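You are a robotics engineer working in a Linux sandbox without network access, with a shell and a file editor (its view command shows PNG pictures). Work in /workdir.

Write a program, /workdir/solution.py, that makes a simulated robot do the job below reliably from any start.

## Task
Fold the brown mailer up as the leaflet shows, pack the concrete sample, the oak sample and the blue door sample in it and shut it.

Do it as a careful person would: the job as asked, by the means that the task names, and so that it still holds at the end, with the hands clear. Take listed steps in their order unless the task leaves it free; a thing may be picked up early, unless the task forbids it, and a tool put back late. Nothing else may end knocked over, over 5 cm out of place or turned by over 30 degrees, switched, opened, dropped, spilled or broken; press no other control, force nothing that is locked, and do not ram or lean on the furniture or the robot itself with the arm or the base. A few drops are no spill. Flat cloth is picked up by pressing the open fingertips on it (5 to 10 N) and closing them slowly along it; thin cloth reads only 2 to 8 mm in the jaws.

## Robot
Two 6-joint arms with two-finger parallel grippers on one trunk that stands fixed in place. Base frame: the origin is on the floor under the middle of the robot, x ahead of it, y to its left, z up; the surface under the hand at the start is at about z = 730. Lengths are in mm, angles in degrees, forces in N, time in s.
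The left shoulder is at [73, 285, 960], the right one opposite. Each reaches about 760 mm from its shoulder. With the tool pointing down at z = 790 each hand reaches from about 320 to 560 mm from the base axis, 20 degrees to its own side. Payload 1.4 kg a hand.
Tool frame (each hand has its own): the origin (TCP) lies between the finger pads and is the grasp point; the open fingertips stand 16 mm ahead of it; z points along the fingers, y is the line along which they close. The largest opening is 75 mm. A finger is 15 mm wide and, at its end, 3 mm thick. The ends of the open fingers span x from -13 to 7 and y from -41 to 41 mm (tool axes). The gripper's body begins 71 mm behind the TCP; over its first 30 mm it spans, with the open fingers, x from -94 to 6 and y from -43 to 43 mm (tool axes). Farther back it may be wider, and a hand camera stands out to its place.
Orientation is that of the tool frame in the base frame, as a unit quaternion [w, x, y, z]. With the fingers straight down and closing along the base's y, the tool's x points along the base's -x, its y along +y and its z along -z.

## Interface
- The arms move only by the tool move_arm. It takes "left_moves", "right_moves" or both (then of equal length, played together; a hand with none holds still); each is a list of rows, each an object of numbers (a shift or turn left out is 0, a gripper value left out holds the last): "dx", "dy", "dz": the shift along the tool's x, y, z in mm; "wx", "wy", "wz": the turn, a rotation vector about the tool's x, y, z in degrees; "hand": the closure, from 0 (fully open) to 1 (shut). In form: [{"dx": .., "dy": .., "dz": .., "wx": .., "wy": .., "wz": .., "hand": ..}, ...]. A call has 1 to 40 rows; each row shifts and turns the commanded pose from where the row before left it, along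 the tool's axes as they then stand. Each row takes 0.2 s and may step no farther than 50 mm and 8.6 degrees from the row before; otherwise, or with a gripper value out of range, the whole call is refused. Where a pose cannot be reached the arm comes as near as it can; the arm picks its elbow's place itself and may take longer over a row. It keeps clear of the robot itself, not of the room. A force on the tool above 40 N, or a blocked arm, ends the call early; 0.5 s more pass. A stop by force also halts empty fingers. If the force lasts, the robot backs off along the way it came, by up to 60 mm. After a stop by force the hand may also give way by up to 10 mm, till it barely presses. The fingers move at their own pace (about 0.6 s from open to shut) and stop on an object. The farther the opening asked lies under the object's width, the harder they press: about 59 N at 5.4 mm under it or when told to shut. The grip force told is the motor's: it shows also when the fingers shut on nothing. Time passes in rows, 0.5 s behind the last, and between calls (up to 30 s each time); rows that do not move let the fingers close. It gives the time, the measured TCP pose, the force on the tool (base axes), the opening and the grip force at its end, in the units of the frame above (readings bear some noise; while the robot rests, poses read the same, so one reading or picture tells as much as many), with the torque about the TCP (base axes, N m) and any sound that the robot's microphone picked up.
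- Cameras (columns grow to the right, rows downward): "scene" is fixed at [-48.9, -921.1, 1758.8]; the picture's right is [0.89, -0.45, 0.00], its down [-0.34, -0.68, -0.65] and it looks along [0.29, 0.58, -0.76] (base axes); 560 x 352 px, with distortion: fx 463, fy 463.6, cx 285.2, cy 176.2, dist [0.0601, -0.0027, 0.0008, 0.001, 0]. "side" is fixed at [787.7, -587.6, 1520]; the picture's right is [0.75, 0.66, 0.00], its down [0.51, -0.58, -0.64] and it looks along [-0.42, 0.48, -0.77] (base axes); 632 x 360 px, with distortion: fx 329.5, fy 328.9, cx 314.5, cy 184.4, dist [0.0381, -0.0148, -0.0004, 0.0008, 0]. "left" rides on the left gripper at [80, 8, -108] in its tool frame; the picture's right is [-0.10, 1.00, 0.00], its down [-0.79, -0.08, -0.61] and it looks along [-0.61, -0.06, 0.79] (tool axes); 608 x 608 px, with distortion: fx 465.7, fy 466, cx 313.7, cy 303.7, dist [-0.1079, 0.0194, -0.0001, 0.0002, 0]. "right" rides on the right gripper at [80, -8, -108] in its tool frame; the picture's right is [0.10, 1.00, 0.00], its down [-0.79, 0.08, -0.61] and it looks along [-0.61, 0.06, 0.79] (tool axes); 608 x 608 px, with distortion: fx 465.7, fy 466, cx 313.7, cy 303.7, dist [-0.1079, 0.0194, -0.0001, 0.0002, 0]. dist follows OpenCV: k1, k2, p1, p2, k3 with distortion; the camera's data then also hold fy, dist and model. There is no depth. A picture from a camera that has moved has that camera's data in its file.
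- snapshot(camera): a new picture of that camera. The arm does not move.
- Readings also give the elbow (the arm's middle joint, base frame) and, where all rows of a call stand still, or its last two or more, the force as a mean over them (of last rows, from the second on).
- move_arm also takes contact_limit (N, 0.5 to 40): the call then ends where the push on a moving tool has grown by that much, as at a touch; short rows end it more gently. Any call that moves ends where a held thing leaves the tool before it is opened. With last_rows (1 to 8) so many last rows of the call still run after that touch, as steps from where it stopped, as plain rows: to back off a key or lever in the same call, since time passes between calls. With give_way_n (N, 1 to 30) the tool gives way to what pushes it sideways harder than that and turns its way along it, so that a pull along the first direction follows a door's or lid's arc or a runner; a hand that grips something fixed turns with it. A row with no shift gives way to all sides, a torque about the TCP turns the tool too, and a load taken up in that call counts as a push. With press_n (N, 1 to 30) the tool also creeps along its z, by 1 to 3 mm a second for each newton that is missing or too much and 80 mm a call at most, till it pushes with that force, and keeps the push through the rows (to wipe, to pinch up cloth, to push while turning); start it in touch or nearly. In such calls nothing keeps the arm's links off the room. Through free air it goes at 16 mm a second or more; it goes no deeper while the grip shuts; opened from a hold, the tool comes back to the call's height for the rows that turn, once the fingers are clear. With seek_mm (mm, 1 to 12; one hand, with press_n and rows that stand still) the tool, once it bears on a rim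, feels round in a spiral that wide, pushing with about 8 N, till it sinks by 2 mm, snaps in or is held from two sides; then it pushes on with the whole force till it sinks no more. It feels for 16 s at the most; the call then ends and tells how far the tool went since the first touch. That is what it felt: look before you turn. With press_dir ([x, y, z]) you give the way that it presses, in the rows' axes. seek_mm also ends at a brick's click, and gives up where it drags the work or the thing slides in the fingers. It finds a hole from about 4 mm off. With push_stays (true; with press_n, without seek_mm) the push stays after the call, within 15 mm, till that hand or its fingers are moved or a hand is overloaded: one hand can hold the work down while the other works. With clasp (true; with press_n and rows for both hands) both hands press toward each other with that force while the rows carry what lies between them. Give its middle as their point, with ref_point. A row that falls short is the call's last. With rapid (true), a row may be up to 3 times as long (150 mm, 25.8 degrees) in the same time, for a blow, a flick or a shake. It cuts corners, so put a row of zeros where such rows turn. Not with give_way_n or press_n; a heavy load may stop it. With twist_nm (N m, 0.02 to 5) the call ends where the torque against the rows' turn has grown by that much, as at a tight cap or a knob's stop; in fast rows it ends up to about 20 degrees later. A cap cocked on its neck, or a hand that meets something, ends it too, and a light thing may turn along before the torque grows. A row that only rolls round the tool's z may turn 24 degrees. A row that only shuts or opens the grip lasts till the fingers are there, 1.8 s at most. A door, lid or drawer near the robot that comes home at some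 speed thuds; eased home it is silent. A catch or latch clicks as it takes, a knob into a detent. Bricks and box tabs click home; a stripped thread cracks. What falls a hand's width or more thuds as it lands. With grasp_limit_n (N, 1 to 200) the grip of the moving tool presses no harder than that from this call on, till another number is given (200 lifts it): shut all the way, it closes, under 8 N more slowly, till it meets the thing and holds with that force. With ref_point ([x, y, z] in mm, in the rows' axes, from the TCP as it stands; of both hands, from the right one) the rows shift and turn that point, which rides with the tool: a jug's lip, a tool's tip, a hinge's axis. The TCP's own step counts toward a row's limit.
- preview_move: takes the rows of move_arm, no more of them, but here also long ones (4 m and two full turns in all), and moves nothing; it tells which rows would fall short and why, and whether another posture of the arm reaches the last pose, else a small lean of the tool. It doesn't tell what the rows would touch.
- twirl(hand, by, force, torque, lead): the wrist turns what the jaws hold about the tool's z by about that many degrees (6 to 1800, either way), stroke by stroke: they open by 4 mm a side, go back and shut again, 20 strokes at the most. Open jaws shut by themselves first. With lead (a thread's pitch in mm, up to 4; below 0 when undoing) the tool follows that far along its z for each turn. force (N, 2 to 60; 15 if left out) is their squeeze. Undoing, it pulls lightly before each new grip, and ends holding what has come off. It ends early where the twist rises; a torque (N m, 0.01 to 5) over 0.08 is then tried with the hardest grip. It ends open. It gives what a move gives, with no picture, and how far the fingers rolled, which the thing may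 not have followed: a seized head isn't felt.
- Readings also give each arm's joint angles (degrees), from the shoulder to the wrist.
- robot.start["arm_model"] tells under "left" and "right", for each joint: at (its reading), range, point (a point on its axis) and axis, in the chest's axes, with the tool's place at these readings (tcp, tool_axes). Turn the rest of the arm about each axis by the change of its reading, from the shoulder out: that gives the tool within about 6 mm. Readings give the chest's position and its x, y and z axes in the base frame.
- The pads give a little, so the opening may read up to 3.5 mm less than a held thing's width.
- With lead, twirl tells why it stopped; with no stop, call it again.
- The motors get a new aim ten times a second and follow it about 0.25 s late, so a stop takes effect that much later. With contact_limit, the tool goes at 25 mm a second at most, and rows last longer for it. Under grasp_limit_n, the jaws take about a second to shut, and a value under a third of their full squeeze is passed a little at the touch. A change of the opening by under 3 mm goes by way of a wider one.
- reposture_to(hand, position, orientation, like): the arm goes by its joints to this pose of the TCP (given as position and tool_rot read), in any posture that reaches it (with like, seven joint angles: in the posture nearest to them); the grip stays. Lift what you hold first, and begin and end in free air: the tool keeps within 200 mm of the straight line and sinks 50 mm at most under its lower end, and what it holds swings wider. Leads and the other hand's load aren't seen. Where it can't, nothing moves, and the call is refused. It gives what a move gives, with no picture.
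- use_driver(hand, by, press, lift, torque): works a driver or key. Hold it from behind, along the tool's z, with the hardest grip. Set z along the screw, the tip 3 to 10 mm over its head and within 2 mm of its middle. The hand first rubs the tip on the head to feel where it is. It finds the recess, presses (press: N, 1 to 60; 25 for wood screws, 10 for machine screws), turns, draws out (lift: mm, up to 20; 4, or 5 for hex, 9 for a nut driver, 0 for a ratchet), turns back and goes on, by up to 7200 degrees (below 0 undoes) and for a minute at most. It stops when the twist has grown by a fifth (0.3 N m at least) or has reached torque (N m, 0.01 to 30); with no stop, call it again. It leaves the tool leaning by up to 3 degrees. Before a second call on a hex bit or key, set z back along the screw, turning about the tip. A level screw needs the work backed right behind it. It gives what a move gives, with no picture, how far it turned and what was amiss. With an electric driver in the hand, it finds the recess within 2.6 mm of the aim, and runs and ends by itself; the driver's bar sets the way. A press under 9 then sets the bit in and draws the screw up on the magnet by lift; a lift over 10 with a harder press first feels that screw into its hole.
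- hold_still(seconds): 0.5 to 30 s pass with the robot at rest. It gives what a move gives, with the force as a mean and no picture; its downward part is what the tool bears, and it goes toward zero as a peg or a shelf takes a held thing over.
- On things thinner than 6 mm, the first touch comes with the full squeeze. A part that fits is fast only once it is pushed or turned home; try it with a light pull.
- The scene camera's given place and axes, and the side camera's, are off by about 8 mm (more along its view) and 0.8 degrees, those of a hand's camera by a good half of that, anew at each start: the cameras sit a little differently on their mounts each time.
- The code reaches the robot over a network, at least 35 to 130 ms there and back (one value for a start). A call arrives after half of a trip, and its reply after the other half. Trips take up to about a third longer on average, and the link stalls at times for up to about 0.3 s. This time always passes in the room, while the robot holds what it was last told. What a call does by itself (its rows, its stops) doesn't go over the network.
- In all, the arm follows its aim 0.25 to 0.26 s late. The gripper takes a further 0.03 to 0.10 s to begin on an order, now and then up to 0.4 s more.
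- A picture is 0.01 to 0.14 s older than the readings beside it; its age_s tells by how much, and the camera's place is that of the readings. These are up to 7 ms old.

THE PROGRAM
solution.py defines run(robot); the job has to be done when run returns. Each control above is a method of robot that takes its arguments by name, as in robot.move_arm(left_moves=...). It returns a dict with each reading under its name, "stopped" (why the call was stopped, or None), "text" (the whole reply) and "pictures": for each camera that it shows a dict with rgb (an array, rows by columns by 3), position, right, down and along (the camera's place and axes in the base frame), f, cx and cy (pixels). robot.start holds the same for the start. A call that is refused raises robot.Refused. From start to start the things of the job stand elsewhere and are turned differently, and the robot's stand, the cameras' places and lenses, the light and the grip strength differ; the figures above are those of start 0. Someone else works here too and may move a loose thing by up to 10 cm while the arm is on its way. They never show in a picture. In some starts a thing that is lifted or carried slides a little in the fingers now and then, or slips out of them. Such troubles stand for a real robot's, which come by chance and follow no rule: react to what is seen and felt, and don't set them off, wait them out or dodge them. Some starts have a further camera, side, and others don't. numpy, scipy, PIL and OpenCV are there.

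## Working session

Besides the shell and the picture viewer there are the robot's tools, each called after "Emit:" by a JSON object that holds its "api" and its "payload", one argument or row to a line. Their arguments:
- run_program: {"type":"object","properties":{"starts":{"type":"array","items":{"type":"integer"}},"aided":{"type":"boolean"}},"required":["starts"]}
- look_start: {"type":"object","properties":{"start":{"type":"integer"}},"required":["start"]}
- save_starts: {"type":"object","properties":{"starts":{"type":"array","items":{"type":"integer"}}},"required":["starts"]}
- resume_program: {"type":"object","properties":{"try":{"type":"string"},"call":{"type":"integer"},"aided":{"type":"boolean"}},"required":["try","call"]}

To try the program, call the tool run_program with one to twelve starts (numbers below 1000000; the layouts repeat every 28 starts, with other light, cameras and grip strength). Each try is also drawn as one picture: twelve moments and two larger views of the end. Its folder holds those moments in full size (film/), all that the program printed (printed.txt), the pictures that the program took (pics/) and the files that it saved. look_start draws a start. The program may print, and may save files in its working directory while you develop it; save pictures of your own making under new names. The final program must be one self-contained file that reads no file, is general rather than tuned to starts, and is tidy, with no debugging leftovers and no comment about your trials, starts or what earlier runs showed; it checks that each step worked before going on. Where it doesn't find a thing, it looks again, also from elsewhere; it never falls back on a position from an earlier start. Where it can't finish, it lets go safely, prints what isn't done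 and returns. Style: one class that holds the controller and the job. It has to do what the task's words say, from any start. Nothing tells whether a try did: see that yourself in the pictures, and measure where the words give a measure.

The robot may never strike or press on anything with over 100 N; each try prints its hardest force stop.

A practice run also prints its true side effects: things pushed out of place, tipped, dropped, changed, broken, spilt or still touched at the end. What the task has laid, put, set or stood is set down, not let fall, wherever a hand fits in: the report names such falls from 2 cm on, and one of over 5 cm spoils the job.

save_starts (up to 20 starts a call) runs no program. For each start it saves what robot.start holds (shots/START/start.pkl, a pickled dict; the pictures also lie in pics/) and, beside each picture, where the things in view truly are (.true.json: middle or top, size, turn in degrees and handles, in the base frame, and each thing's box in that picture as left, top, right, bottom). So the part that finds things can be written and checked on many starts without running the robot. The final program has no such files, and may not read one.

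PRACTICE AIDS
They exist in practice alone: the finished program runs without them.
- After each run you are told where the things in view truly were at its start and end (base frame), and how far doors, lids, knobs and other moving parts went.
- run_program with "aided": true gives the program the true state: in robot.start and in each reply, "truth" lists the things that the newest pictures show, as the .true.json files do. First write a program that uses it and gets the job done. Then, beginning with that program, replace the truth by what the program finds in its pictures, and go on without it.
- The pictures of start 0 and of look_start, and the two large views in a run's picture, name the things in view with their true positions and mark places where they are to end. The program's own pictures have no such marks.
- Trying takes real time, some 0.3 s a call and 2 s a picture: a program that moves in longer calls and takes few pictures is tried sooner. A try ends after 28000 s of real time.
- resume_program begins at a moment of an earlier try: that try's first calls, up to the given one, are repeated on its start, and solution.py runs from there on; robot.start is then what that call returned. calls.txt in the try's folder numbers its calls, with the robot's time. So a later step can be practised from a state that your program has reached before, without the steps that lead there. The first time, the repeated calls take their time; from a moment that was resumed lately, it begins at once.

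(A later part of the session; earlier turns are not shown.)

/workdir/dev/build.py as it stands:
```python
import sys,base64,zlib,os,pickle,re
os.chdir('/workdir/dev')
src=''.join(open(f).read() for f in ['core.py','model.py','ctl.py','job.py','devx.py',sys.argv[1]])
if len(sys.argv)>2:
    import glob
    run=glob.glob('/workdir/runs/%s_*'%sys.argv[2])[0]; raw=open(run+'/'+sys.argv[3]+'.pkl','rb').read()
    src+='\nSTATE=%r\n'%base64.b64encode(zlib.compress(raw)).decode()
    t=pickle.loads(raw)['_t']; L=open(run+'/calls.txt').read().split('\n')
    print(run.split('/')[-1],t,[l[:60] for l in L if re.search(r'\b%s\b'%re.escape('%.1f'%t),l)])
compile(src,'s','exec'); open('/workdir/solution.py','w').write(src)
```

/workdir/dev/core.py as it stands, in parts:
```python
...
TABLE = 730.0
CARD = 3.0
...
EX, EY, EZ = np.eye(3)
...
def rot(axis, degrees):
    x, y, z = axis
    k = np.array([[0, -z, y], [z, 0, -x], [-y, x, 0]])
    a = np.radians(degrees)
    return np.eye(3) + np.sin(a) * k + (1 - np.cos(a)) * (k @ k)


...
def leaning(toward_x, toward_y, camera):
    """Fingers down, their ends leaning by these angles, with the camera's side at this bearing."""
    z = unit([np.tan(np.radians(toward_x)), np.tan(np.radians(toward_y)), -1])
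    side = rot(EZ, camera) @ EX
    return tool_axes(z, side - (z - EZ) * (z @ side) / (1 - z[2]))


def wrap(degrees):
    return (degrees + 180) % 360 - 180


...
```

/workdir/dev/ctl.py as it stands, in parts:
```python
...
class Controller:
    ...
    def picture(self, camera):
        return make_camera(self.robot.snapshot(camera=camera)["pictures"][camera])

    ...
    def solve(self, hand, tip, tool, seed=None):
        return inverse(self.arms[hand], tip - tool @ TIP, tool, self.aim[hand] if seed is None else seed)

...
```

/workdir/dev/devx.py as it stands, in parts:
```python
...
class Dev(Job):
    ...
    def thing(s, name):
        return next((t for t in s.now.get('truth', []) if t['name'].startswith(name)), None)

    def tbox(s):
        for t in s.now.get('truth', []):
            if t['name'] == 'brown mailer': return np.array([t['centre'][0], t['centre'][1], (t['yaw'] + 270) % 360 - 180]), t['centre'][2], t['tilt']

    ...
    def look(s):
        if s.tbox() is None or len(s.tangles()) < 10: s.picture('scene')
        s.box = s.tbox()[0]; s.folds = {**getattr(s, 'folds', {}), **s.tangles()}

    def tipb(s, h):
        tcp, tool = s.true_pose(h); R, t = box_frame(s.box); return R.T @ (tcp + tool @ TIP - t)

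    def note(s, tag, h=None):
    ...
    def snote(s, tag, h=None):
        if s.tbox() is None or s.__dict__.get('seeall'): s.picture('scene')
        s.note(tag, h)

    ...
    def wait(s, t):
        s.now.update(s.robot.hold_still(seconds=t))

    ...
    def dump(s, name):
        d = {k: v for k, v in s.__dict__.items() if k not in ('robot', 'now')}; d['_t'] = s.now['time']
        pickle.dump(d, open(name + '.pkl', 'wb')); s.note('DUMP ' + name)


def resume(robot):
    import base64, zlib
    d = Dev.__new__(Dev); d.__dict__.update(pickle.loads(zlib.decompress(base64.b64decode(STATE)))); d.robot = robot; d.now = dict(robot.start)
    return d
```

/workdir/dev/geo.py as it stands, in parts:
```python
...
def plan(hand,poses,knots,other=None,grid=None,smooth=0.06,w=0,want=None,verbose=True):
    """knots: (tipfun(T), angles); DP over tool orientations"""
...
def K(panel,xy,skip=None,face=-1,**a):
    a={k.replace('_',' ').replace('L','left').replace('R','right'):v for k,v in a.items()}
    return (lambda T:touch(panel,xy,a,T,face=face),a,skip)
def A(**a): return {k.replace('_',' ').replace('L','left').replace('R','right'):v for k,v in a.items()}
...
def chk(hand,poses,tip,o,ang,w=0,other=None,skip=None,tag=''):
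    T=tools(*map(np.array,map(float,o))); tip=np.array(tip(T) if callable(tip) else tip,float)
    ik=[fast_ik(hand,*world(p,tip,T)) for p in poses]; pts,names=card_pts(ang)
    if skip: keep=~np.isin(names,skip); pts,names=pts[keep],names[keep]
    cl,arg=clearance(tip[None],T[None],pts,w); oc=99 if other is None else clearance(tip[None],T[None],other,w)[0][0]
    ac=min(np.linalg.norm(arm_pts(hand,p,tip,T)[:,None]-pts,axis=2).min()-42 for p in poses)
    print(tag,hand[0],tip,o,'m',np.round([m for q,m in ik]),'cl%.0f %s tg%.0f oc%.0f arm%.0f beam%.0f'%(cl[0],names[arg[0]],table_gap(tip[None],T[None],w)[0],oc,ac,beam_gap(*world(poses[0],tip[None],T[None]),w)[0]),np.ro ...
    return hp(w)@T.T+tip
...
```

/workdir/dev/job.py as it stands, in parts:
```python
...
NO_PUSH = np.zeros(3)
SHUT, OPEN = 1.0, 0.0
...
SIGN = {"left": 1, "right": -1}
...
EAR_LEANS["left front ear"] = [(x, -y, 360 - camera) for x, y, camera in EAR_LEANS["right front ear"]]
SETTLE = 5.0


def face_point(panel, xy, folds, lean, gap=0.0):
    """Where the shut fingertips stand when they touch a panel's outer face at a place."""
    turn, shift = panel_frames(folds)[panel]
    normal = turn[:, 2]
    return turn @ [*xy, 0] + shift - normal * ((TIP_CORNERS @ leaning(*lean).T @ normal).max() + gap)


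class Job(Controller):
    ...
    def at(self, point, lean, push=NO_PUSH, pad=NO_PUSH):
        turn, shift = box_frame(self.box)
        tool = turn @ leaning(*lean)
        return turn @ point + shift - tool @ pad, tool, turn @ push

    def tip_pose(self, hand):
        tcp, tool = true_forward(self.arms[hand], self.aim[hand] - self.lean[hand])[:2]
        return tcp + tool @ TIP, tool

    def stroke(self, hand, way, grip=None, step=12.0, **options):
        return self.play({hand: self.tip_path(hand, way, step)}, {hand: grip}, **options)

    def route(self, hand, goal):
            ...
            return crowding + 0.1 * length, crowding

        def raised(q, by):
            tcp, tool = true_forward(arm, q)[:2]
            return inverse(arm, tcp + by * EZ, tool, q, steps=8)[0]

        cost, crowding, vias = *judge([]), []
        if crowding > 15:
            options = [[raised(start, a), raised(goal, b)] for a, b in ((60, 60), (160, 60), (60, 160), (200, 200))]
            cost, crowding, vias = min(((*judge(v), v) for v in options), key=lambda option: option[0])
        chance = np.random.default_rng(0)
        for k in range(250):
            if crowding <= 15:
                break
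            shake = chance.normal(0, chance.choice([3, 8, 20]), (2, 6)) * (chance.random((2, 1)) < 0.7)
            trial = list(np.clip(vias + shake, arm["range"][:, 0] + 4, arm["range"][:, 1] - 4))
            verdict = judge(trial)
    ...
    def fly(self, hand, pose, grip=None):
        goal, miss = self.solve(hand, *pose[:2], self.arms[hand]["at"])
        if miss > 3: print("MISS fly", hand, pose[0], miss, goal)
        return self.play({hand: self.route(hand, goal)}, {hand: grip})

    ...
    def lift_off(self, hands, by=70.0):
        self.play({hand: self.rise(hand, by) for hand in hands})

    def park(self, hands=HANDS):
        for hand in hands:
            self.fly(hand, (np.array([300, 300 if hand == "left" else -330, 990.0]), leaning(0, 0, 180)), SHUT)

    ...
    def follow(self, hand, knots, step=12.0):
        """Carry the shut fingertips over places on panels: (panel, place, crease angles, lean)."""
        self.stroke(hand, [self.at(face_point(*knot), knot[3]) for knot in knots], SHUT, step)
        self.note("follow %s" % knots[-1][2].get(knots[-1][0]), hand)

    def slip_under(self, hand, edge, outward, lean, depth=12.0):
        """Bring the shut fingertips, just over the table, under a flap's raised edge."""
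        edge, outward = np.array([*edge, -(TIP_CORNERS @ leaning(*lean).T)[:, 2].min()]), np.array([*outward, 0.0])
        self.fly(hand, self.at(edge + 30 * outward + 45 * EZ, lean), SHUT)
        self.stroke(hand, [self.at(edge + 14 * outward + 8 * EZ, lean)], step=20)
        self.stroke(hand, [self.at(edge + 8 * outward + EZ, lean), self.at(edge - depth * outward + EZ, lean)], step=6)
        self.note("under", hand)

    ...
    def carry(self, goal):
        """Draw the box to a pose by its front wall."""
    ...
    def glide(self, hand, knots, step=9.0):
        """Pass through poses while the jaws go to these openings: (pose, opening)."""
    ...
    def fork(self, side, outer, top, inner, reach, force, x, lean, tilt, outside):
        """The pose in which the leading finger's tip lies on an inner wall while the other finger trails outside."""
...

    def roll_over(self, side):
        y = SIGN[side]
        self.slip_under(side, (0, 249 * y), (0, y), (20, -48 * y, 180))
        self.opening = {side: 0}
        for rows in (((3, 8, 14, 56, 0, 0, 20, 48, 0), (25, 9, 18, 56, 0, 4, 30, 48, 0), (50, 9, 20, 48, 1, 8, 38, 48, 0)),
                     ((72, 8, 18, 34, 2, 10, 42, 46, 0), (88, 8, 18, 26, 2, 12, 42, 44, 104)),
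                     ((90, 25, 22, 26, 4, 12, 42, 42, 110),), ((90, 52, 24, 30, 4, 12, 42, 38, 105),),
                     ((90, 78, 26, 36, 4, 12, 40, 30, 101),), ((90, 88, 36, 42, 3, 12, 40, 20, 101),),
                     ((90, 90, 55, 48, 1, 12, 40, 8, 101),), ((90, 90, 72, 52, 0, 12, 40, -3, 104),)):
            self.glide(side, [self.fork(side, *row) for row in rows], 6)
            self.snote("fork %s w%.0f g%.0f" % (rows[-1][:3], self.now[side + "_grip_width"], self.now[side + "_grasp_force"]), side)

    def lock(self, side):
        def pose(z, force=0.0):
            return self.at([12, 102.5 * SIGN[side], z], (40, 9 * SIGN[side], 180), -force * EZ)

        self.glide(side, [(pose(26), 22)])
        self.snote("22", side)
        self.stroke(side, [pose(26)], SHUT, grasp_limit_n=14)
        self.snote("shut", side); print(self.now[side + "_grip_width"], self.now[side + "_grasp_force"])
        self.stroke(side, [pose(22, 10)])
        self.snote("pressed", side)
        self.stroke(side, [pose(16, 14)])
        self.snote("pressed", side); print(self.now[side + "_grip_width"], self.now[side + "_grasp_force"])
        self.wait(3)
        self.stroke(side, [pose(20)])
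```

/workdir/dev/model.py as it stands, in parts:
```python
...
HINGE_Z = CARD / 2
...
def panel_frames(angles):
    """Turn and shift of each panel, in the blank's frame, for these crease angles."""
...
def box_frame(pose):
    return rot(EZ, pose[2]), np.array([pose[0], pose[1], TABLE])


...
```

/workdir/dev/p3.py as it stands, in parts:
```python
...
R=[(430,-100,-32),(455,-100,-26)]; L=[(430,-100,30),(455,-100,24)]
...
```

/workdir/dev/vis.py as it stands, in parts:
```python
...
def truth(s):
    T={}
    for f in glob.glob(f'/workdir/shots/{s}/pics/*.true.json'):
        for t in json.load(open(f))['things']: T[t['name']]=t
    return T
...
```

Emit:
{"api": "resume_program", "payload": {
  "try": "049_start17",
  "call": 341,
  "aided": true
}}

```text
start 17: the program ran to its end; ended at 675 s after 20 calls; force stops 0; side effects: sample mailer left back ear is still touched; picture: runs/051_start17/film.png
truly, at the start (base frame, mm): brown mailer middle [497.0, -192.0, 731.0], turned 170.0 degrees; concrete sample middle [383.0, 34.0, 738.0], turned -111.0 degrees; brown mailer inside top [496.0, -196.0, 733.0], turned 170.0 degrees; oak sample middle [540.0, 173.0, 738.0], turned -31.0 degrees; blue door sample middle [514.0, 70.0, 738.0], turned 167.0 degrees; soap pump middle [390.0, 425.0, 778.0], turned -90.0 degrees; swivel spout middle [509.0, 387.0, 842.0], turned 50.0 degrees; soap pump flange middle [320.0, 425.0, 760.0], turned -90.0 degrees; spout bush middle [300.0, 325.0, 747.0], turned -90.0 degrees; spout trim ring middle [370.0, 325.0, 736.0], turned -90.0 degrees; soap nozzle middle [461.0, 311.0, 742.0], turned 80.0 degrees; brown mailer right inner wall middle [281.0, -154.0, 731.0], turned to 0.0 degrees (shut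 90.0, open 0.0); brown mailer right wall top middle [320.0, -161.0, 731.0], turned to 0.0 degrees (shut 90.0, open 0.0); brown mailer right outer wall middle [359.0, -168.0, 731.0], turned to 0.0 degrees (shut 90.0, open 0.0); brown mailer right front ear middle [388.0, -75.0, 731.0], turned to -0.0 degrees (shut 90.0, open 0.0); brown mailer right back ear middle [355.0, -265.0, 731.0], turned to 0.0 degrees (shut 90.0, open 0.0)
truly, at the end (base frame, mm): brown mailer middle [436.0, -127.0, 731.0], turned -91.0 degrees; concrete sample middle [369.0, 194.0, 738.0], turned -97.0 degrees; oak sample middle [554.0, 219.0, 738.0], turned -45.0 degrees; blue door sample middle [462.0, 210.0, 738.0], turned 143.0 degrees; brown mailer left back ear middle [472.0, -28.0, 768.0], turned to 91.5 degrees (shut 90.0, open 0.0); brown mailer left front ear middle [400.0, -20.0, 769.0], turned to 75.9 degrees (shut 90.0, open 0.0); brown mailer right wall top middle [435.0, -227.0, 805.0], turned to 82.3 degrees (shut 90.0, open 0.0); brown mailer right front ear middle [398.0, -226.0, 769.0], turned to 89.5 degrees (shut 90.0, open 0.0); brown mailer left outer wall middle [438.0, 13.0, 732.0], turned to 0.5 degrees (shut 90.0, open 0.0); brown mailer right inner wall middle [435.0, -223.0, 769.0], turned to 97.1 degrees (shut 90.0, open 0.0); brown mailer right outer wall middle [435.0, -230.0, 768.0], turned to 89.6 degrees (shut 90.0, open 0.0); brown mailer left wall top middle [438.0, 53.0, 732.0], turned to 0.8 degrees (shut 90.0, open 0.0); brown mailer left lid wing middle [521.0, -8.0, 861.0], turned to 0.1 degrees (shut 90.0, open 0.0); brown mailer back wall middle [499.0, -128.0, 768.0], turned to 87.6 degrees (shut 90.0, open 0.0); brown mailer front wall middle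 [372.0, -126.0, 768.0], turned to 85.3 degrees (shut 90.0, open 0.0); brown mailer left inner wall middle [439.0, 92.0, 739.0], turned to 10.1 degrees (shut 90.0, open 0.0)
truly, parts that move: brown mailer right inner wall turns from 90 (shut) to 0 (open) degrees: 0 at the start, 0 to 107.9 on the way, 97.1 at the end; brown mailer right wall top turns from 90 (shut) to 0 (open) degrees: 0 at the start, 0 to 98.2 on the way, 82.3 at the end; brown mailer right outer wall turns from 90 (shut) to 0 (open) degrees: 0 at the start, 0 to 89.9 on the way, 89.6 at the end; brown mailer right front ear turns from 90 (shut) to 0 (open) degrees: -0 at the start, -0 to 90.4 on the way, 89.5 at the end; brown mailer right back ear turns from 90 (shut) to 0 (open) degrees: 0 at the start, 0 to 0 on the way, 0 at the end; brown mailer left back ear turns from 90 (shut) to 0 (open) degrees: 93 at the start, 91.5 to 93 on the way, 91.5 at the end; brown mailer left front ear turns from 90 (shut) to 0 (open) degrees: 75.8 at the start, 75.8 to 75.9 on the way, 75.9 at the end; brown mailer left outer wall turns from 90 (shut) to 0 (open) degrees: 0.3 at the start, 0.3 to 0.5 on the way, 0.5 at the end
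LEFT stopped in row 2 (right hand): the held thing left the tool; the commanded pose is now the measured one
24 w24.1 g2 t660 r(19 -94 32) e(7 5 6) F(-1 2 3) box(2 2 -2) tilt0 Ri=67 Ro=89 Rbe=0 Rt=96 front=86 
shut w8.6 g42 t662 r(20 -99 32) e(8 0 6) F(-1 1 6) box(3 2 -2) tilt0 Ri=108 Ro=90 Lbe=92 Rt=72 back=88 front=85 
12N w8.6 g42 t664 r(20 -99 32) e(8 0 6) F(-0 -0 6) box(3 2 -2) tilt0  
5N w8.6 g43 t666 r(20 -99 32) e(8 0 6) F(-1 0 6) box(3 2 -2) tilt0  
HEARD heard: click, click
down w9.4 g6 t667 r(24 -99 28) e(12 1 8) F(-2 -0 8) box(5 2 -1) tilt0 Ri=99 Rt=82  heard: click, click
11 w10.5 g0 t669 r(14 -98 22) e(2 1 2) F(-0 1 1) box(5 2 -1) tilt0 Ri=98 Li=10 
open w37.4 g0 t672 r(14 -98 22) e(2 1 2) F(0 2 0) box(5 2 -1) tilt0 Ri=97 
off t674 r(-44 -99 87) e(2 0 -2) F(2 -0 -1) box(5 2 -1) tilt0  
DUMP right t675 box(5 2 -1) tilt0 Lbe=92 Lfe=76 Rt=82 Rfe=90 Ri=97 Ro=90 back=88 front=85 Li=10
```

```bash
cd /workdir/dev; python - <<'E'
s=open('job.py').read()
a=s.index('    def roll_over(')
s=s[:a]+'''    def roll_over(self, side):
        y = SIGN[side]
        self.slip_under(side, (0, 249 * y), (0, y), (20, -48 * y, 180))
        self.opening = {side: 0}
        for rows in (((3, 8, 14, 56, 0, 0, 20, 48, 0), (25, 9, 18, 56, 0, 4, 30, 48, 0), (50, 9, 20, 48, 1, 8, 38, 48, 0)),
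                     ((72, 8, 18, 34, 2, 10, 42, 46, 0), (88, 8, 18, 26, 2, 12, 42, 44, 104)),
                     ((90, 25, 22, 26, 4, 12, 42, 42, 110), (90, 52, 24, 30, 4, 12, 42, 38, 105)),
                     ((90, 78, 26, 36, 4, 12, 40, 30, 101), (90, 88, 36, 42, 3, 12, 40, 20, 102)),
                     ((90, 90, 55, 48, 1, 12, 40, 8, 104), (90, 90, 70, 52, 0, 12, 40, 0, 108))):
            self.glide(side, [self.fork(side, *row) for row in rows], 6)
            self.snote("fork %s w%.0f g%.0f" % (rows[-1][:3], self.now[side + "_grip_width"], self.now[side + "_grasp_force"]), side)

    def astride(self, side, z, force=0.0):
        return self.at([10, 99.5 * SIGN[side], z], (40, 0, 180), -force * EZ)

    def lock(self, side):
        """Squeeze the roll till its tabs stand over their slots, and ease the grip so that they drop in."""
        self.stroke(side, [self.astride(side, 26)], step=6)
        self.stroke(side, [self.astride(side, 26)], SHUT)
        self.snote("shut", side)
        self.stroke(side, [self.astride(side, 20, 3)] * 4, SHUT, grasp_limit_n=5)
        self.snote("eased w%.1f g%.0f" % (self.now[side + "_grip_width"], self.now[side + "_grasp_force"]), side)
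        self.stroke(side, [self.astride(side, 20)] * 4, 1 - 11 / 75)
        self.snote("11", side)

    def brace(self, side):
        self.stroke(side, [self.astride(side, 21)] * 4, SHUT, grasp_limit_n=22)
        self.stroke(side, [self.astride(side, 20, 16)])
        self.snote("braced w%.1f g%.0f" % (self.now[side + "_grip_width"], self.now[side + "_grasp_force"]), side)

    def let_go(self, hand, grip=0.6):
        self.stroke(hand, [(*self.tip_pose(hand), NO_PUSH)])
        self.stroke(hand, [(*self.tip_pose(hand), NO_PUSH)], grip, grasp_limit_n=200)
        self.lift_off([hand], 95)
'''
open('job.py','w').write(s)
E
cat > x.py <<'E'


def run(robot):
    d = resume(robot); d.seeall = True
    d.lock('right'); d.brace('right'); d.let_go('left'); d.look(); d.snote('free', 'left'); d.wait(.5); d.dump('braced')
    d.roll_over('left'); d.lock('left'); d.let_go('left'); d.let_go('right'); d.snote('off', 'right')
    d.picture('left'); d.park(); d.picture('scene'); d.wait(.5); d.dump('tray')
E
python build.py x.py 049 forked
```

```text
049_start17 658.4 ['341 658.4 s hold_still']
```

Emit:
{"api": "resume_program", "payload": {
  "try": "049_start17",
  "call": 341,
  "aided": true
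}}

```text
start 17: the program ran to its end; ended at 714 s after 47 calls; force stops 0; side effects: none; picture: runs/052_start17/film.png
truly, at the start (base frame, mm): brown mailer middle [497.0, -192.0, 731.0], turned 170.0 degrees; concrete sample middle [383.0, 34.0, 738.0], turned -111.0 degrees; brown mailer inside top [496.0, -196.0, 733.0], turned 170.0 degrees; oak sample middle [540.0, 173.0, 738.0], turned -31.0 degrees; blue door sample middle [514.0, 70.0, 738.0], turned 167.0 degrees; soap pump middle [390.0, 425.0, 778.0], turned -90.0 degrees; swivel spout middle [509.0, 387.0, 842.0], turned 50.0 degrees; soap pump flange middle [320.0, 425.0, 760.0], turned -90.0 degrees; spout bush middle [300.0, 325.0, 747.0], turned -90.0 degrees; spout trim ring middle [370.0, 325.0, 736.0], turned -90.0 degrees; soap nozzle middle [461.0, 311.0, 742.0], turned 80.0 degrees; brown mailer right inner wall middle [281.0, -154.0, 731.0], turned to 0.0 degrees (shut 90.0, open 0.0); brown mailer right wall top middle [320.0, -161.0, 731.0], turned to 0.0 degrees (shut 90.0, open 0.0); brown mailer right outer wall middle [359.0, -168.0, 731.0], turned to 0.0 degrees (shut 90.0, open 0.0); brown mailer right front ear middle [388.0, -75.0, 731.0], turned to -0.0 degrees (shut 90.0, open 0.0); brown mailer right back ear middle [355.0, -265.0, 731.0], turned to 0.0 degrees (shut 90.0, open 0.0)
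truly, at the end (base frame, mm): brown mailer middle [433.0, -130.0, 731.0], turned -91.0 degrees; concrete sample middle [369.0, 194.0, 738.0], turned -97.0 degrees; brown mailer inside top [437.0, -130.0, 733.0], turned -91.0 degrees; oak sample middle [554.0, 219.0, 738.0], turned -45.0 degrees; blue door sample middle [462.0, 210.0, 738.0], turned 143.0 degrees; spout bush middle [300.0, 325.0, 747.0], turned -90.0 degrees; swivel spout middle [509.0, 387.0, 842.0], turned 50.0 degrees; brown mailer right wall top middle [431.0, -230.0, 805.0], turned to 83.7 degrees (shut 90.0, open 0.0); soap pump middle [390.0, 425.0, 778.0], turned -90.0 degrees; soap pump flange middle [320.0, 425.0, 760.0], turned -90.0 degrees; spout trim ring middle [370.0, 325.0, 736.0], turned -90.0 degrees; brown mailer right lid wing middle [517.0, -251.0, 861.0], turned to 0.1 degrees (shut 90.0, open 0.0); brown mailer right front ear middle [395.0, -230.0, 769.0], turned to 89.5 degrees (shut 90.0, open 0.0); brown mailer right outer wall middle [431.0, -234.0, 768.0], turned to 89.6 degrees (shut 90.0, open 0.0); brown mailer right inner wall middle [431.0, -226.0, 769.0], turned to 95.7 degrees (shut 90.0, open 0.0); soap nozzle middle [461.0, 311.0, 742.0], turned 80.0 degrees
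truly, parts that move: brown mailer right inner wall turns from 90 (shut) to 0 (open) degrees: 0 at the start, 0 to 110.7 on the way, 95.7 at the end; brown mailer right wall top turns from 90 (shut) to 0 (open) degrees: 0 at the start, 0 to 98.2 on the way, 83.7 at the end; brown mailer right outer wall turns from 90 (shut) to 0 (open) degrees: 0 at the start, 0 to 90 on the way, 89.6 at the end; brown mailer right front ear turns from 90 (shut) to 0 (open) degrees: -0 at the start, -0 to 90.4 on the way, 89.5 at the end; brown mailer right back ear turns from 90 (shut) to 0 (open) degrees: 0 at the start, 0 to 89.5 on the way, 89.5 at the end; brown mailer left back ear turns from 90 (shut) to 0 (open) degrees: 93 at the start, 91.4 to 93.1 on the way, 91.4 at the end; brown mailer left front ear turns from 90 (shut) to 0 (open) degrees: 75.8 at the start, 75.8 to 91.9 on the way, 89.5 at the end; brown mailer left outer wall turns from 90 (shut) to 0 (open) degrees: 0.3 at the start, -0 to 90.4 on the way, 89.6 at the end
shut t660 r(16 -100 32) e(6 -1 6) F(-2 1 3) box(1 1 -2) tilt0 Ri=111 Lbe=92 Rbe=0 Rt=69 back=87 front=86 
HEARD heard: click, click
eased w9.2 g7 t662 r(17 -101 27) e(7 -1 7) F(-1 -0 9) box(1 1 -2) tilt0 Ri=98 Rt=82  heard: click, click
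11 t664 r(10 -101 22) e(-0 -1 2) F(-2 0 1) box(1 1 -2) tilt0 Ri=97 Rt=83 Li=10 
braced w8.9 g31 t667 r(6 -101 19) e(-4 -2 -1) F(-3 -0 18) box(1 1 -2) tilt0  
free t671 l(-35 97 107) e(3 -1 -4) F(1 -3 -0) Lbe=91 Li=0 
DUMP braced t672 Ro=90 Ri=97 Rfe=90 Rt=83 Lfe=76 Lbe=91 back=87 front=86 
under t678 l(3 243 3) e(3 6 -2) F(-3 10 6) Lbe=0 Li=11 
fork (50, 9, 20) w0 g43 t684 l(9 166 107) e(1 -0 -3) F(3 1 -1) box(0 -1 0) tilt1 Li=19 Rt=84 Lfe=83 Lt=8 Lo=48 
fork (88, 8, 18) w6 g0 t687 l(13 99 105) e(1 -2 1) F(-2 1 1) Li=15 Lt=5 Lo=90 Lfe=90 
fork (90, 52, 24) w41 g0 t689 l(15 90 75) e(-0 2 -6) F(-2 2 2) Li=26 Lt=58 Lfe=92 
fork (90, 88, 36) w45 g0 t691 l(16 84 46) e(2 3 -3) F(-2 3 3) Lt=97 Li=30 Lfe=91 
fork (90, 90, 70) w34 g1 t694 l(18 87 29) e(6 -4 2) F(3 -3 0) Lt=98 Li=56 Lfe=90 
shut t696 l(16 97 28) e(6 -2 2) F(1 -0 3) box(0 -2 0) tilt0 Ri=96 Li=112 Lt=68 back=86 
HEARD heard: click, click
eased w9.3 g7 t697 l(16 98 24) e(6 -2 4) F(-1 0 9) box(0 -2 0) tilt0 Li=100 Lt=81  heard: click, click
11 t699 l(13 99 20) e(3 -0 -0) F(-1 1 1) box(0 -2 0) tilt0 Li=99 Lt=82 
off t706 r(-50 -103 94) e(0 -1 1) F(1 -0 -1) box(1 -2 0) tilt0 Li=98 back=0 
route left 0 0
DUMP tray t714 box(1 -2 0) tilt0 Rt=84 Rfe=90 Ro=90 Ri=96 Rbe=90
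```

```bash
cd /workdir/dev; cat p3.py; cat > c.py <<'E'
exec(open('geo.py').read())
B=A(front=86,back=88,L_front_ear=90,L_back_ear=90,R_front_ear=90,R_back_ear=90,L_outer=90,R_outer=90,L_top=83,R_top=83,L_inner=97,R_inner=97,lid=-18,tuck=12)
for P in ((400,-30,-30),(420,-40,-20),(400,0,0),(400,0,-15),(430,-60,-35)):
    print(P)
    for Y in (-38,38):
        for lean in (22,30):
            chk('left',[P],(-3,Y,9),(lean,0,180),B,w=58,skip=['floor'])
print('holder')
for P in ((400,0,0),(380,0,0),(400,0,20),(400,-30,0)):
  for tuck in (25,40,60,80,100):
    a={**B,'lid':-10,'tuck':tuck}; R,t=panel_frames(a)['tuck']; tip=R@[280,-55,1.5]+t
    chk('right',[P],tip,(tuck-12,0,270),a,w=4,skip=['tuck'],tag=str(P))
E
python c.py
```

```text
from geo import *
B=dict(back=80,lid=8,tuck=17,front=80)
N=['lid','tuck','left wing','right wing']
R=[(430,-100,-32),(455,-100,-26)]; L=[(430,-100,30),(455,-100,24)]
B['R_front_ear']=0
for hand,s,wall,sx,P in (('right',-1,'back',1,R),('left',1,'back',1,L)):
    print(hand,wall); n=hand[0].upper()+'_'+wall+'_ear'
    plan(hand,P,[K(hand+' '+wall+' ear',(sx*(61.5+h),s*(100+r)),**{n:e},**{**B,wall:w},vary=[(dict(back=w+d),N) for d in (-8,5)]) for e,h,r,w in ((0,24,46,78),(25,24,46,82),(55,24,46,84),(75,24,46,83),(95,24,45,81),(125,24,45,76),(148,24,45,73),(166,24,45,72))],smooth=0.1,grid=(np.arange(-56,57,8),np.arange(-56,57,8),np.arange(0,360,15)))
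    B[n]=89
(400, -30, -30)
 l [ -3. -38.   9.] (22, 0, 180) m [66.] cl-2 right top tg35 oc99 arm84 beam74 [-50.  49.  88.  22.  97. -18.]
 l [ -3. -38.   9.] (30, 0, 180) m [73.] cl-2 right inner tg32 oc99 arm73 beam64 [-51.  45. 100.   7. 100. -18.]
 l [-3. 38.  9.] (22, 0, 180) m [71.] cl-2 left top tg35 oc99 arm84 beam112 [-40.  45.  96.  17.  94. -10.]
 l [-3. 38.  9.] (30, 0, 180) m [68.] cl-2 left top tg32 oc99 arm73 beam102 [-41.  41. 107.   3.  95.  -9.]
(420, -40, -20)
 l [ -3. -38.   9.] (22, 0, 180) m [59.] cl-2 right top tg35 oc99 arm84 beam91 [-49.  55.  76.  29. 100. -27.]
 l [ -3. -38.   9.] (30, 0, 180) m [68.] cl-2 right inner tg32 oc99 arm73 beam80 [-50.  50.  89.  15. 105. -27.]
 l [-3. 38.  9.] (22, 0, 180) m [67.] cl-2 left top tg35 oc99 arm84 beam117 [-40.  48.  89.  21.  98. -19.]
 l [-3. 38.  9.] (30, 0, 180) m [74.] cl-2 left top tg32 oc99 arm73 beam106 [-42.  44. 101.   7. 101. -19.]
(400, 0, 0)
 l [ -3. -38.   9.] (22, 0, 180) m [59.] cl-2 right top tg35 oc99 arm84 beam78 [-48.  51.  85.  29. 106. -45.]
 l [ -3. -38.   9.] (30, 0, 180) m [65.] cl-2 right inner tg32 oc99 arm73 beam66 [-50.  47.  93.  19. 113. -46.]
 l [-3. 38.  9.] (22, 0, 180) m [70.] cl-2 left top tg35 oc99 arm84 beam78 [-40.  41. 104.  18. 104. -38.]
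 l [-3. 38.  9.] (30, 0, 180) m [63.] cl-2 left top tg32 oc99 arm73 beam66 [-43.  38. 112.   7. 110. -39.]
(400, 0, -15)
 l [ -3. -38.   9.] (22, 0, 180) m [65.] cl-2 right top tg35 oc99 arm84 beam71 [-48.  47.  91.  23. 102. -31.]
 l [ -3. -38.   9.] (30, 0, 180) m [72.] cl-2 right inner tg32 oc99 arm73 beam59 [-49.  44. 101.  10. 106. -31.]
 l [-3. 38.  9.] (22, 0, 180) m [71.] cl-2 left top tg35 oc99 arm84 beam90 [-39.  41. 104.  15.  99. -22.]
 l [-3. 38.  9.] (30, 0, 180) m [62.] cl-2 left top tg32 oc99 arm73 beam79 [-40.  37. 113.   1. 102. -22.]
(430, -60, -35)
 l [ -3. -38.   9.] (22, 0, 180) m [54.] cl-2 right top tg35 oc99 arm84 beam107 [-49.  57.  73.  29.  95. -13.]
 l [ -3. -38.   9.] (30, 0, 180) m [67.] cl-2 right inner tg32 oc99 arm73 beam98 [-50.  51.  87.  13.  97. -13.]
 l [-3. 38.  9.] (22, 0, 180) m [63.] cl-2 left top tg35 oc99 arm84 beam151 [-40.  54.  79.  25.  92.  -5.]
 l [-3. 38.  9.] (30, 0, 180) m [70.] cl-2 left top tg32 oc99 arm73 beam142 [-41.  48.  92.   9.  93.  -5.]
holder
(400, 0, 0) r [ 83.1 -55.  216.7] (13, 0, 270) m [7.] cl23 lid tg239 oc99 arm166 beam282 [ 37.  50.  38.  81.  82. -54.]
(400, 0, 0) r [ 76.7 -55.  214.3] (28, 0, 270) m [36.] cl23 lid tg233 oc99 arm166 beam253 [ 41.  32.  74.  52.  72. -52.]
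(400, 0, 0) r [ 69.6 -55.  208.7] (48, 0, 270) m [55.] cl23 lid tg217 oc99 arm166 beam208 [ 47.  21. 102.  19.  57. -55.]
(400, 0, 0) r [ 64.8 -55.  201.1] (68, 0, 270) m [42.] cl23 lid tg177 oc99 arm157 beam121 [ 51.  22. 122. -22.  44. -65.]
(400, 0, 0) r [ 62.9 -55.  192.2] (88, 0, 270) m [11.] cl22 lid tg137 oc99 arm93 beam17 [ 53.  40. 130. -77.  37. -87.]
(380, 0, 0) r [ 83.1 -55.  216.7] (13, 0, 270) m [11.] cl23 lid tg239 oc99 arm166 beam265 [ 39.  44.  50.  77.  82. -52.]
(380, 0, 0) r [ 76.7 -55.  214.3] (28, 0, 270) m [37.] cl23 lid tg233 oc99 arm166 beam236 [ 43.  29.  79.  51.  71. -51.]
(380, 0, 0) r [ 69.6 -55.  208.7] (48, 0, 270) m [54.] cl23 lid tg217 oc99 arm166 beam197 [ 49.  19. 106.  19.  56. -53.]
(380, 0, 0) r [ 64.8 -55.  201.1] (68, 0, 270) m [40.] cl23 lid tg177 oc99 arm157 beam114 [ 53.  20. 125. -21.  42. -63.]
(380, 0, 0) r [ 62.9 -55.  192.2] (88, 0, 270) m [10.] cl22 lid tg137 oc99 arm93 beam15 [ 55.  38. 133. -78.  35. -87.]
(400, 0, 20) r [ 83.1 -55.  216.7] (13, 0, 270) m [4.] cl23 lid tg239 oc99 arm166 beam270 [ 38.  55.  29.  83.  86. -72.]
(400, 0, 20) r [ 76.7 -55.  214.3] (28, 0, 270) m [42.] cl23 lid tg233 oc99 arm166 beam242 [ 41.  31.  76.  46.  81. -72.]
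(400, 0, 20) r [ 69.6 -55.  208.7] (48, 0, 270) m [44.] cl23 lid tg217 oc99 arm166 beam209 [ 43.  18. 108.   8.  73. -74.]
(400, 0, 20) r [ 64.8 -55.  201.1] (68, 0, 270) m [38.] cl23 lid tg177 oc99 arm157 beam127 [ 46.  20. 129. -35.  66. -80.]
(400, 0, 20) r [ 62.9 -55.  192.2] (88, 0, 270) m [6.] cl22 lid tg137 oc99 arm93 beam27 [ 47.  38. 136. -82.  63. -89.]
(400, -30, 0) r [ 83.1 -55.  216.7] (13, 0, 270) m [13.] cl23 lid tg239 oc99 arm166 beam282 [ 34.  43.  51.  75.  83. -57.]
(400, -30, 0) r [ 76.7 -55.  214.3] (28, 0, 270) m [39.] cl23 lid tg233 oc99 arm166 beam253 [ 38.  27.  81.  49.  73. -55.]
(400, -30, 0) r [ 69.6 -55.  208.7] (48, 0, 270) m [57.] cl23 lid tg217 oc99 arm166 beam208 [ 43.  17. 109.  15.  59. -58.]
(400, -30, 0) r [ 64.8 -55.  201.1] (68, 0, 270) m [45.] cl23 lid tg177 oc99 arm157 beam121 [ 48.  18. 129. -26.  47. -68.]
(400, -30, 0) r [ 62.9 -55.  192.2] (88, 0, 270) m [7.] cl22 lid tg137 oc99 arm93 beam17 [ 50.  37. 136. -81.  40. -88.]
```

```bash
cd /workdir/dev; cat > c2.py <<'E'
from vis import *
for s in range(28):
    T=truth(s); o=[]
    for n in ('concrete sample','oak sample','blue door sample'):
        if n not in T: o.append('--'); continue
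        t=T[n]; c=np.array(t['centre'][:2]); dl=c-[60,300]; dr=c-[60,-300]; h=t['yaw']+90
        rel=lambda d:(h-np.degrees(np.arctan2(d[1],d[0]))+90)%180-90
        o.append('(%3.0f,%3.0f) L%3.0f/%3.0f R%3.0f'%(*c,np.linalg.norm(dl),rel(dl),np.linalg.norm(dr)))
    oth=[t for n,t in T.items() if 'mailer' not in n and 'sample' not in n]
    print(s,' | '.join(o),' || ',' '.join('%s(%.0f,%.0f)'%(t['name'].split()[-1][:4],*t['centre'][:2]) for t in oth if 'centre' in t and t['centre'][1]<340))
E
python c2.py
```

```text
0 (238, 81) L282/ 83 R421 | (533,192) L485/ 42 R682 | (241,-21) L369/ 86 R333  ||  
1 (301,103) L311/ 66 R470 | (421, 29) L451/ 48 R488 | (414,224) L362/-87 R632  ||  
2 (338,134) L324/ 51 R515 | (457,250) L400/ 36 R678 | (453,146) L422/ 54 R594  ||  
3 (453,296) L393/ 89 R714 | (617,293) L557/-85 R814 | (530,110) L507/ 55 R624  ||  
4 (397,180) L358/ 85 R586 | (273,120) L279/-52 R471 | (256,253) L202/ 39 R587  ||  
5 (279,171) L254/-88 R519 | (193,134) L213/-27 R454 | (443,108) L428/  1 R560  ||  
6 (386,170) L351/ 14 R572 | (492,190) L446/ -9 R653 | (433,324) L374/ 39 R727  ||  
7 (428,236) L374/-54 R650 | (634, 52) L625/-51 R673 | (624,214) L571/-17 R763  ||  
8 (351,  5) L414/ 32 R422 | (605,169) L561/ -1 R719 | (443, 97) L433/ 35 R552  ||  bush(350,325) ring(420,325) nozz(511,311)
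9 (411,184) L370/ -5 R598 | (325, 15) L389/-59 R412 | (622, 63) L610/-50 R669  ||  ring(370,325) nozz(461,311)
10 (250,109) L269/-34 R451 | (262,218) L218/-80 R556 | (432,133) L408/-35 R571  ||  
11 (398,241) L343/-55 R638 | (566,195) L517/ 48 R708 | (710,123) L674/-34 R776  ||  bush(350,325)
12 (533, 77) L523/ 14 R605 | (390,101) L385/ 85 R519 | (282,113) L290/ 10 R469  ||  
13 (605,153) L564/ 39 R709 | (341,138) L324/ 45 R520 | (496,288) L436/-87 R732  ||  
14 (257,238) L207/ 82 R573 | (258, 79) L297/-84 R428 | (491,213) L440/ 86 R670  ||  
15 (298,233) L247/ 76 R584 | (405,235) L351/ 58 R637 | (513,235) L458/ -6 R701  ||  
16 (399,152) L370/ -2 R565 | (641, 55) L631/ 19 R681 | (319,-27) L417/-33 R376  ||  nozz(411,311) bush(250,325) ring(320,325)
17 (383, 34) L418/ 18 R465 | (540,173) L497/ 74 R674 | (514, 70) L509/-76 R586  ||  bush(300,325) ring(370,325) nozz(461,311)
18 (437,198) L391/ 84 R625 | (306,191) L269/-83 R549 | (614, 69) L600/ -4 R666  ||  
19 (376,306) L316/-51 R683 | (504,248) L447/ 53 R705 | (634,187) L585/ 39 R753  ||  
20 (272,  1) L367/ 29 R368 | (385,-35) L467/ -8 R419 | (409,-147) L567/ 23 R381  ||  flan(491,180) bush(407,124) pump(541,131)
21 (354,264) L296/-71 R636 | (621,198) L570/ 68 R750 | (478,176) L436/ 38 R633  ||  
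22 (260, 51) L319/ 15 R404 | (255,200) L219/-20 R537 | (487,205) L437/-43 R661  ||  nozz(361,311)
23 (251,102) L275/-73 R445 | (550,175) L506/ 81 R682 | (396, 81) L401/-45 R508  ||  bush(250,275) ring(320,275) nozz(411,261) spou(459,337)
24 (359,166) L328/ 19 R554 | (511,124) L484/ 69 R619 | (333,278) L274/  5 R639  ||  
25 (289,223) L242/-37 R571 | (318, 38) L368/ 13 R425 | (454, 40) L472/ 44 R520  ||  
26 (390,152) L362/ 21 R560 | (463,336) L405/-15 R753 | (572,264) L513/-12 R762  ||  
27 (277,188) L244/ 11 R534 | (433,278) L374/ 32 R688 | (617,131) L582/ 79 R704  ||  
```

```bash
cd /workdir/dev; cat > p4.py <<'E'
exec(open('geo.py').read())
B=dict(front=86,back=88,L_front_ear=90,L_back_ear=90,R_front_ear=90,R_back_ear=90,L_outer=90,R_outer=90,L_top=83,R_top=83,L_inner=97,R_inner=97,lid=-12,tuck=40)
P=[(395,-20,0),(410,-10,0)]
a=A(**B); R,t=panel_frames(a)['tuck']; tip=R@[280,-55,1.5]+t
H=chk('right',P,tip,(26,0,270),a,w=4,skip=['tuck'])
plan('left',P,[K('left wing',(202,92.5+r),L_wing=e,**B) for e,r in ((5,52),(25,52),(50,50),(75,48),(100,46),(125,46),(150,46),(172,46))],other=H,smooth=0.1,grid=(np.arange(-24,65,8),np.arange(-72,25,8),np.arange(0,360,15)))
E
time python p4.py
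```

```text
 r [ 81.6 -55.  213.8] (26, 0, 270) m [35. 33.] cl23 lid tg233 oc99 arm166 beam256 [ 39.  30.  76.  53.  74. -54.]
0 [ 83.3 145.  139.2] (-16, -56, 240) m10 cl0 left wing tg92 oc134 [ -1.  60.  64.  71.  35. -53.]
1 [ 66.3 143.1 143.5] (-8, -40, 240) m22 cl2 left wing tg126 oc100 [ -4.  46.  77.  61.  50. -62.]
2 [ 48.3 130.8 148. ] (0, -32, 240) m35 cl4 left wing tg149 oc56 [ -8.  34.  91.  50.  58. -70.]
3 [ 37.5 112.7 150.7] (8, -24, 240) m41 cl4 left wing tg168 oc9 [-15.  25. 100.  40.  69. -77.]
4 [ 35.2  91.8 151.2] (16, -24, 240) m36 cl6 left wing tg169 oc1 [-19.  20. 109.  29.  73. -82.]
5 [ 40.7  70.7 149.8] (24, -24, 240) m31 cl6 tuck tg168 oc2 [-24.  18. 114.  18.  79. -87.]
6 [ 55.5  54.2 146.2] (40, -24, 240) m29 cl6 left wing tg161 oc2 [-29.  16. 125.  -4.  91. -89.]
7 [ 70.9  47.4 142.3] (48, -32, 240) m29 cl3 left wing tg144 oc7 [-28.  19. 129. -21.  89. -89.]
cost 30.1
real	0m9.310s
user	0m7.843s
sys	0m2.634s
```

```bash
cd /workdir/dev; cat >> job.py <<'E'

    # ---- packing
    def grasp(self, place, heading, lean, z):
        """The pose of the fingertips round a sample that lies lengthwise along a heading."""
        turn = rot(EZ, heading)
        return np.array([*place[:2], z + 6.5]) + turn @ [4, 0, 0], turn @ leaning(lean, 0, 180), NO_PUSH

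    def ease(self, hand, pose):
        """How far, in degrees, the joints stay from their limits in a pose."""
        q, miss = self.solve(hand, *pose[:2], self.arms[hand]["at"])
        limits = self.arms[hand]["range"]
        return min((q - limits[:, 0]).min(), (limits[:, 1] - q).min(), q[2] - 25) - miss

    def pick(self, hand, sample, lean):
        pose = max((self.grasp(sample, sample[2] + turn, lean, TABLE) for turn in (0, 180)),
                   key=lambda pose: self.ease(hand, pose))
        print("pick", sample, round(self.ease(hand, pose)))
        self.fly(hand, raised(pose, 60), 0.08)
        self.stroke(hand, [raised(pose, 14)], step=25)
        self.stroke(hand, [pose], step=8)
        self.stroke(hand, [pose], SHUT, grasp_limit_n=200)
        self.note("gripped w%.1f" % self.now[hand + "_grip_width"], hand)
        self.stroke(hand, [raised(pose, 125)], step=25, carrying=True)

    def pack(self, hand, name, y):
        lean = 28
        self.pick(hand, self.find_sample(name), lean)
        turn, shift = box_frame(self.box)
        pose = self.grasp(turn @ [-5, y, 0] + shift, self.box[2], lean, TABLE + CARD)
        self.fly(hand, raised(pose, 115))
        self.stroke(hand, [raised(pose, 60), raised(pose, 12)], step=20, carrying=True)
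        self.stroke(hand, [pose, (*pose[:2], -2 * EZ)], step=5, carrying=True)
        self.note("down w%.1f" % self.now[hand + "_grip_width"], hand)
        self.stroke(hand, [pose] * 2, 1 - 56 / 75)
        self.stroke(hand, [raised(pose, 30), raised(pose, 110)], step=20)
        self.note("put", hand)

    def spread(self, hand):
        """Part the two samples in the box with the backs of the fingers."""
        pose = self.at([-1, 0, 11], (28, 0, 180))
        self.stroke(hand, [raised(pose, 100)], 0.9, step=20)
        self.stroke(hand, [raised(pose, 20), pose], step=15)
        self.opening = {hand: 7.5}
        self.glide(hand, [(pose, width) for width in (25, 35, 43, 51, 59, 66)])
        self.stroke(hand, [pose], 0.3)
        self.stroke(hand, [raised(pose, 110)], step=25)

    # ---- shutting
    def tuck_grip(self, hand, lid, tuck, back=0.0, push=NO_PUSH):
        turn, shift = panel_frames(dict(back=88, lid=lid, tuck=tuck))["tuck"]
        lean = (lid + tuck - 2, 0, 180 - 90 * SIGN[hand])
        return self.at(turn @ [290 + back, 64 * SIGN[hand], HINGE_Z] + shift, lean, push)

    def grip_tuck(self, hand):
        """Pinch the tuck flap, which holds the lid and the box."""
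        self.look()
        turn, shift = panel_frames(self.folds)["tuck"]
        lean = (26, 0, 180 - 90 * SIGN[hand])
        spot, along = turn @ [290, 64 * SIGN[hand], HINGE_Z] + shift, leaning(*lean)[:, 2]
        self.fly(hand, self.at(turn @ [345, 64 * SIGN[hand], HINGE_Z] + shift - 15 * along, lean), 0.3)
        self.stroke(hand, [self.at(spot + 6 * leaning(*lean)[:, 1] * -SIGN[hand], lean)], step=15)
        self.snote("round", hand)
        self.stroke(hand, [self.at(spot, lean)], SHUT)
        self.stroke(hand, [self.tuck_grip(hand, -12, 40, push=-4 * EZ)])
        self.snote("tuck", hand)

    def fold_wing(self, side):
        y, wing = SIGN[side], side + " wing"
        knots = [(wing, (202, (92.5 + reach) * y), {"back": 88, "lid": -12, wing: angle}, (x, across * y, 180 + 60 * y))
                 for angle, reach, x, across in WING_SWEEP]
        ready = face_point(*knots[0], gap=10)
        self.fly(side, self.at(ready + [0, 45 * y, 20], knots[0][3]), SHUT)
        self.stroke(side, [self.at(ready + [0, 22 * y, 3], knots[0][3]), self.at(ready, knots[0][3])])
        self.note("ready", side)
        self.follow(side, knots[:3])
        self.follow(side, knots[3:5])
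        self.follow(side, knots[5:])
        self.wait(SETTLE); self.snote("dwell", side)
        self.follow(side, knots[-2:2:-1])
        self.lift_off([side])
        self.snote("wing", side)

    def bend_tuck(self, hand):
        self.stroke(hand, [self.tuck_grip(hand, -30, 70), self.tuck_grip(hand, -36, 106)])
        self.wait(3); self.snote("bent", hand)
        self.stroke(hand, [self.tuck_grip(hand, -10, 72), self.tuck_grip(hand, 22, 54)])
        self.wait(2); self.snote("forward", hand)
        self.stroke(hand, [self.tuck_grip(hand, 8, 56)])
        self.let_go(hand)
        self.snote("free", hand)

    def clasp_lid(self, hand, lid, tuck, reach, lean, slack):
        """The pose in which one fingertip lies on the tuck flap while the other trails over the lid."""
        frames = panel_frames(dict(back=89, lid=lid, tuck=tuck))
        lean = (lean, 0, 180 - 90 * SIGN[hand])
        across = -SIGN[hand] * leaning(*lean)[:, 1]
        across *= np.sign(across[0])
        touch = frames["tuck"][0] @ [254 + reach, 0, 0] + frames["tuck"][1]
        crease = frames["lid"][0] @ [254, 0, 0] + frames["lid"][1]
        normal = frames["lid"][0][:, 2]
        opening = min(max((crease - touch) @ normal / (across @ normal), (crease - touch) @ across) + slack, 75)
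        return self.at(touch + across * opening / 2, lean), opening
E
python - <<'E'
s=open('/workdir/dev/job.py').read()
s=s.replace('SETTLE = 5.0\n','''# A wing's sweep: its angle, how far out the fingertips touch it, and the hand's lean along and across the box.
WING_SWEEP = ((0, 52, -16, -56), (25, 52, -8, -42), (50, 50, 0, -34), (75, 48, 8, -28), (100, 46, 16, -26),
              (125, 46, 26, -26), (150, 46, 40, -26), (172, 46, 48, -30))
SETTLE = 5.0


def raised(pose, by):
    return pose[0] + by * EZ, pose[1], NO_PUSH
''')
s=s.replace('def raised(q, by):','def higher(q, by):').replace('[raised(start, a), raised(goal, b)]','[higher(start, a), higher(goal, b)]')
open('/workdir/dev/job.py','w').write(s)
s=open('/workdir/dev/devx.py').read()
s=s.replace("    def tipb(s, h):","""    def find_sample(s, name):
        if s.thing(name) is None: s.picture('scene')
        t = s.thing(name); return np.array([*t['centre'][:2], t['yaw'] + 90.0])

    def samples(s):
        R, t = box_frame(s.tbox()[0])
        for n in ('oak', 'blue', 'concrete'):
            x = s.thing(n)
            if x: print(n, R.T @ (x['centre'] - t), round(wrap(2 * (x['yaw'] + 90 - s.tbox()[0][2])) / 2), x['tilt'])

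    def tipb(s, h):""")
open('/workdir/dev/devx.py','w').write(s)
E
cat > x.py <<'E'


def run(robot):
    d = resume(robot); d.seeall = True
    d.carry(np.array([400, -45, -10.])); d.park(['right']); d.picture('scene'); d.look()
    d.pack('left', 'blue', -36); d.picture('left'); d.samples()
    d.pack('left', 'oak', 36); d.picture('left'); d.samples()
    d.spread('left'); d.picture('left'); d.samples()
    d.pack('left', 'concrete', 0); d.picture('left'); d.samples(); d.park(['left']); d.picture('scene'); d.wait(.5); d.dump('packed')
    d.grip_tuck('right'); d.fold_wing('left'); d.let_go('right'); d.park(['right']); d.picture('scene'); d.wait(.5); d.dump('wing1')
    d.grip_tuck('left'); d.fold_wing('right'); d.wait(.5); d.dump('wing2')
E
python build.py x.py 052 tray
```

```text
052_start17 713.8 ['388 713.8 s hold_still']
```

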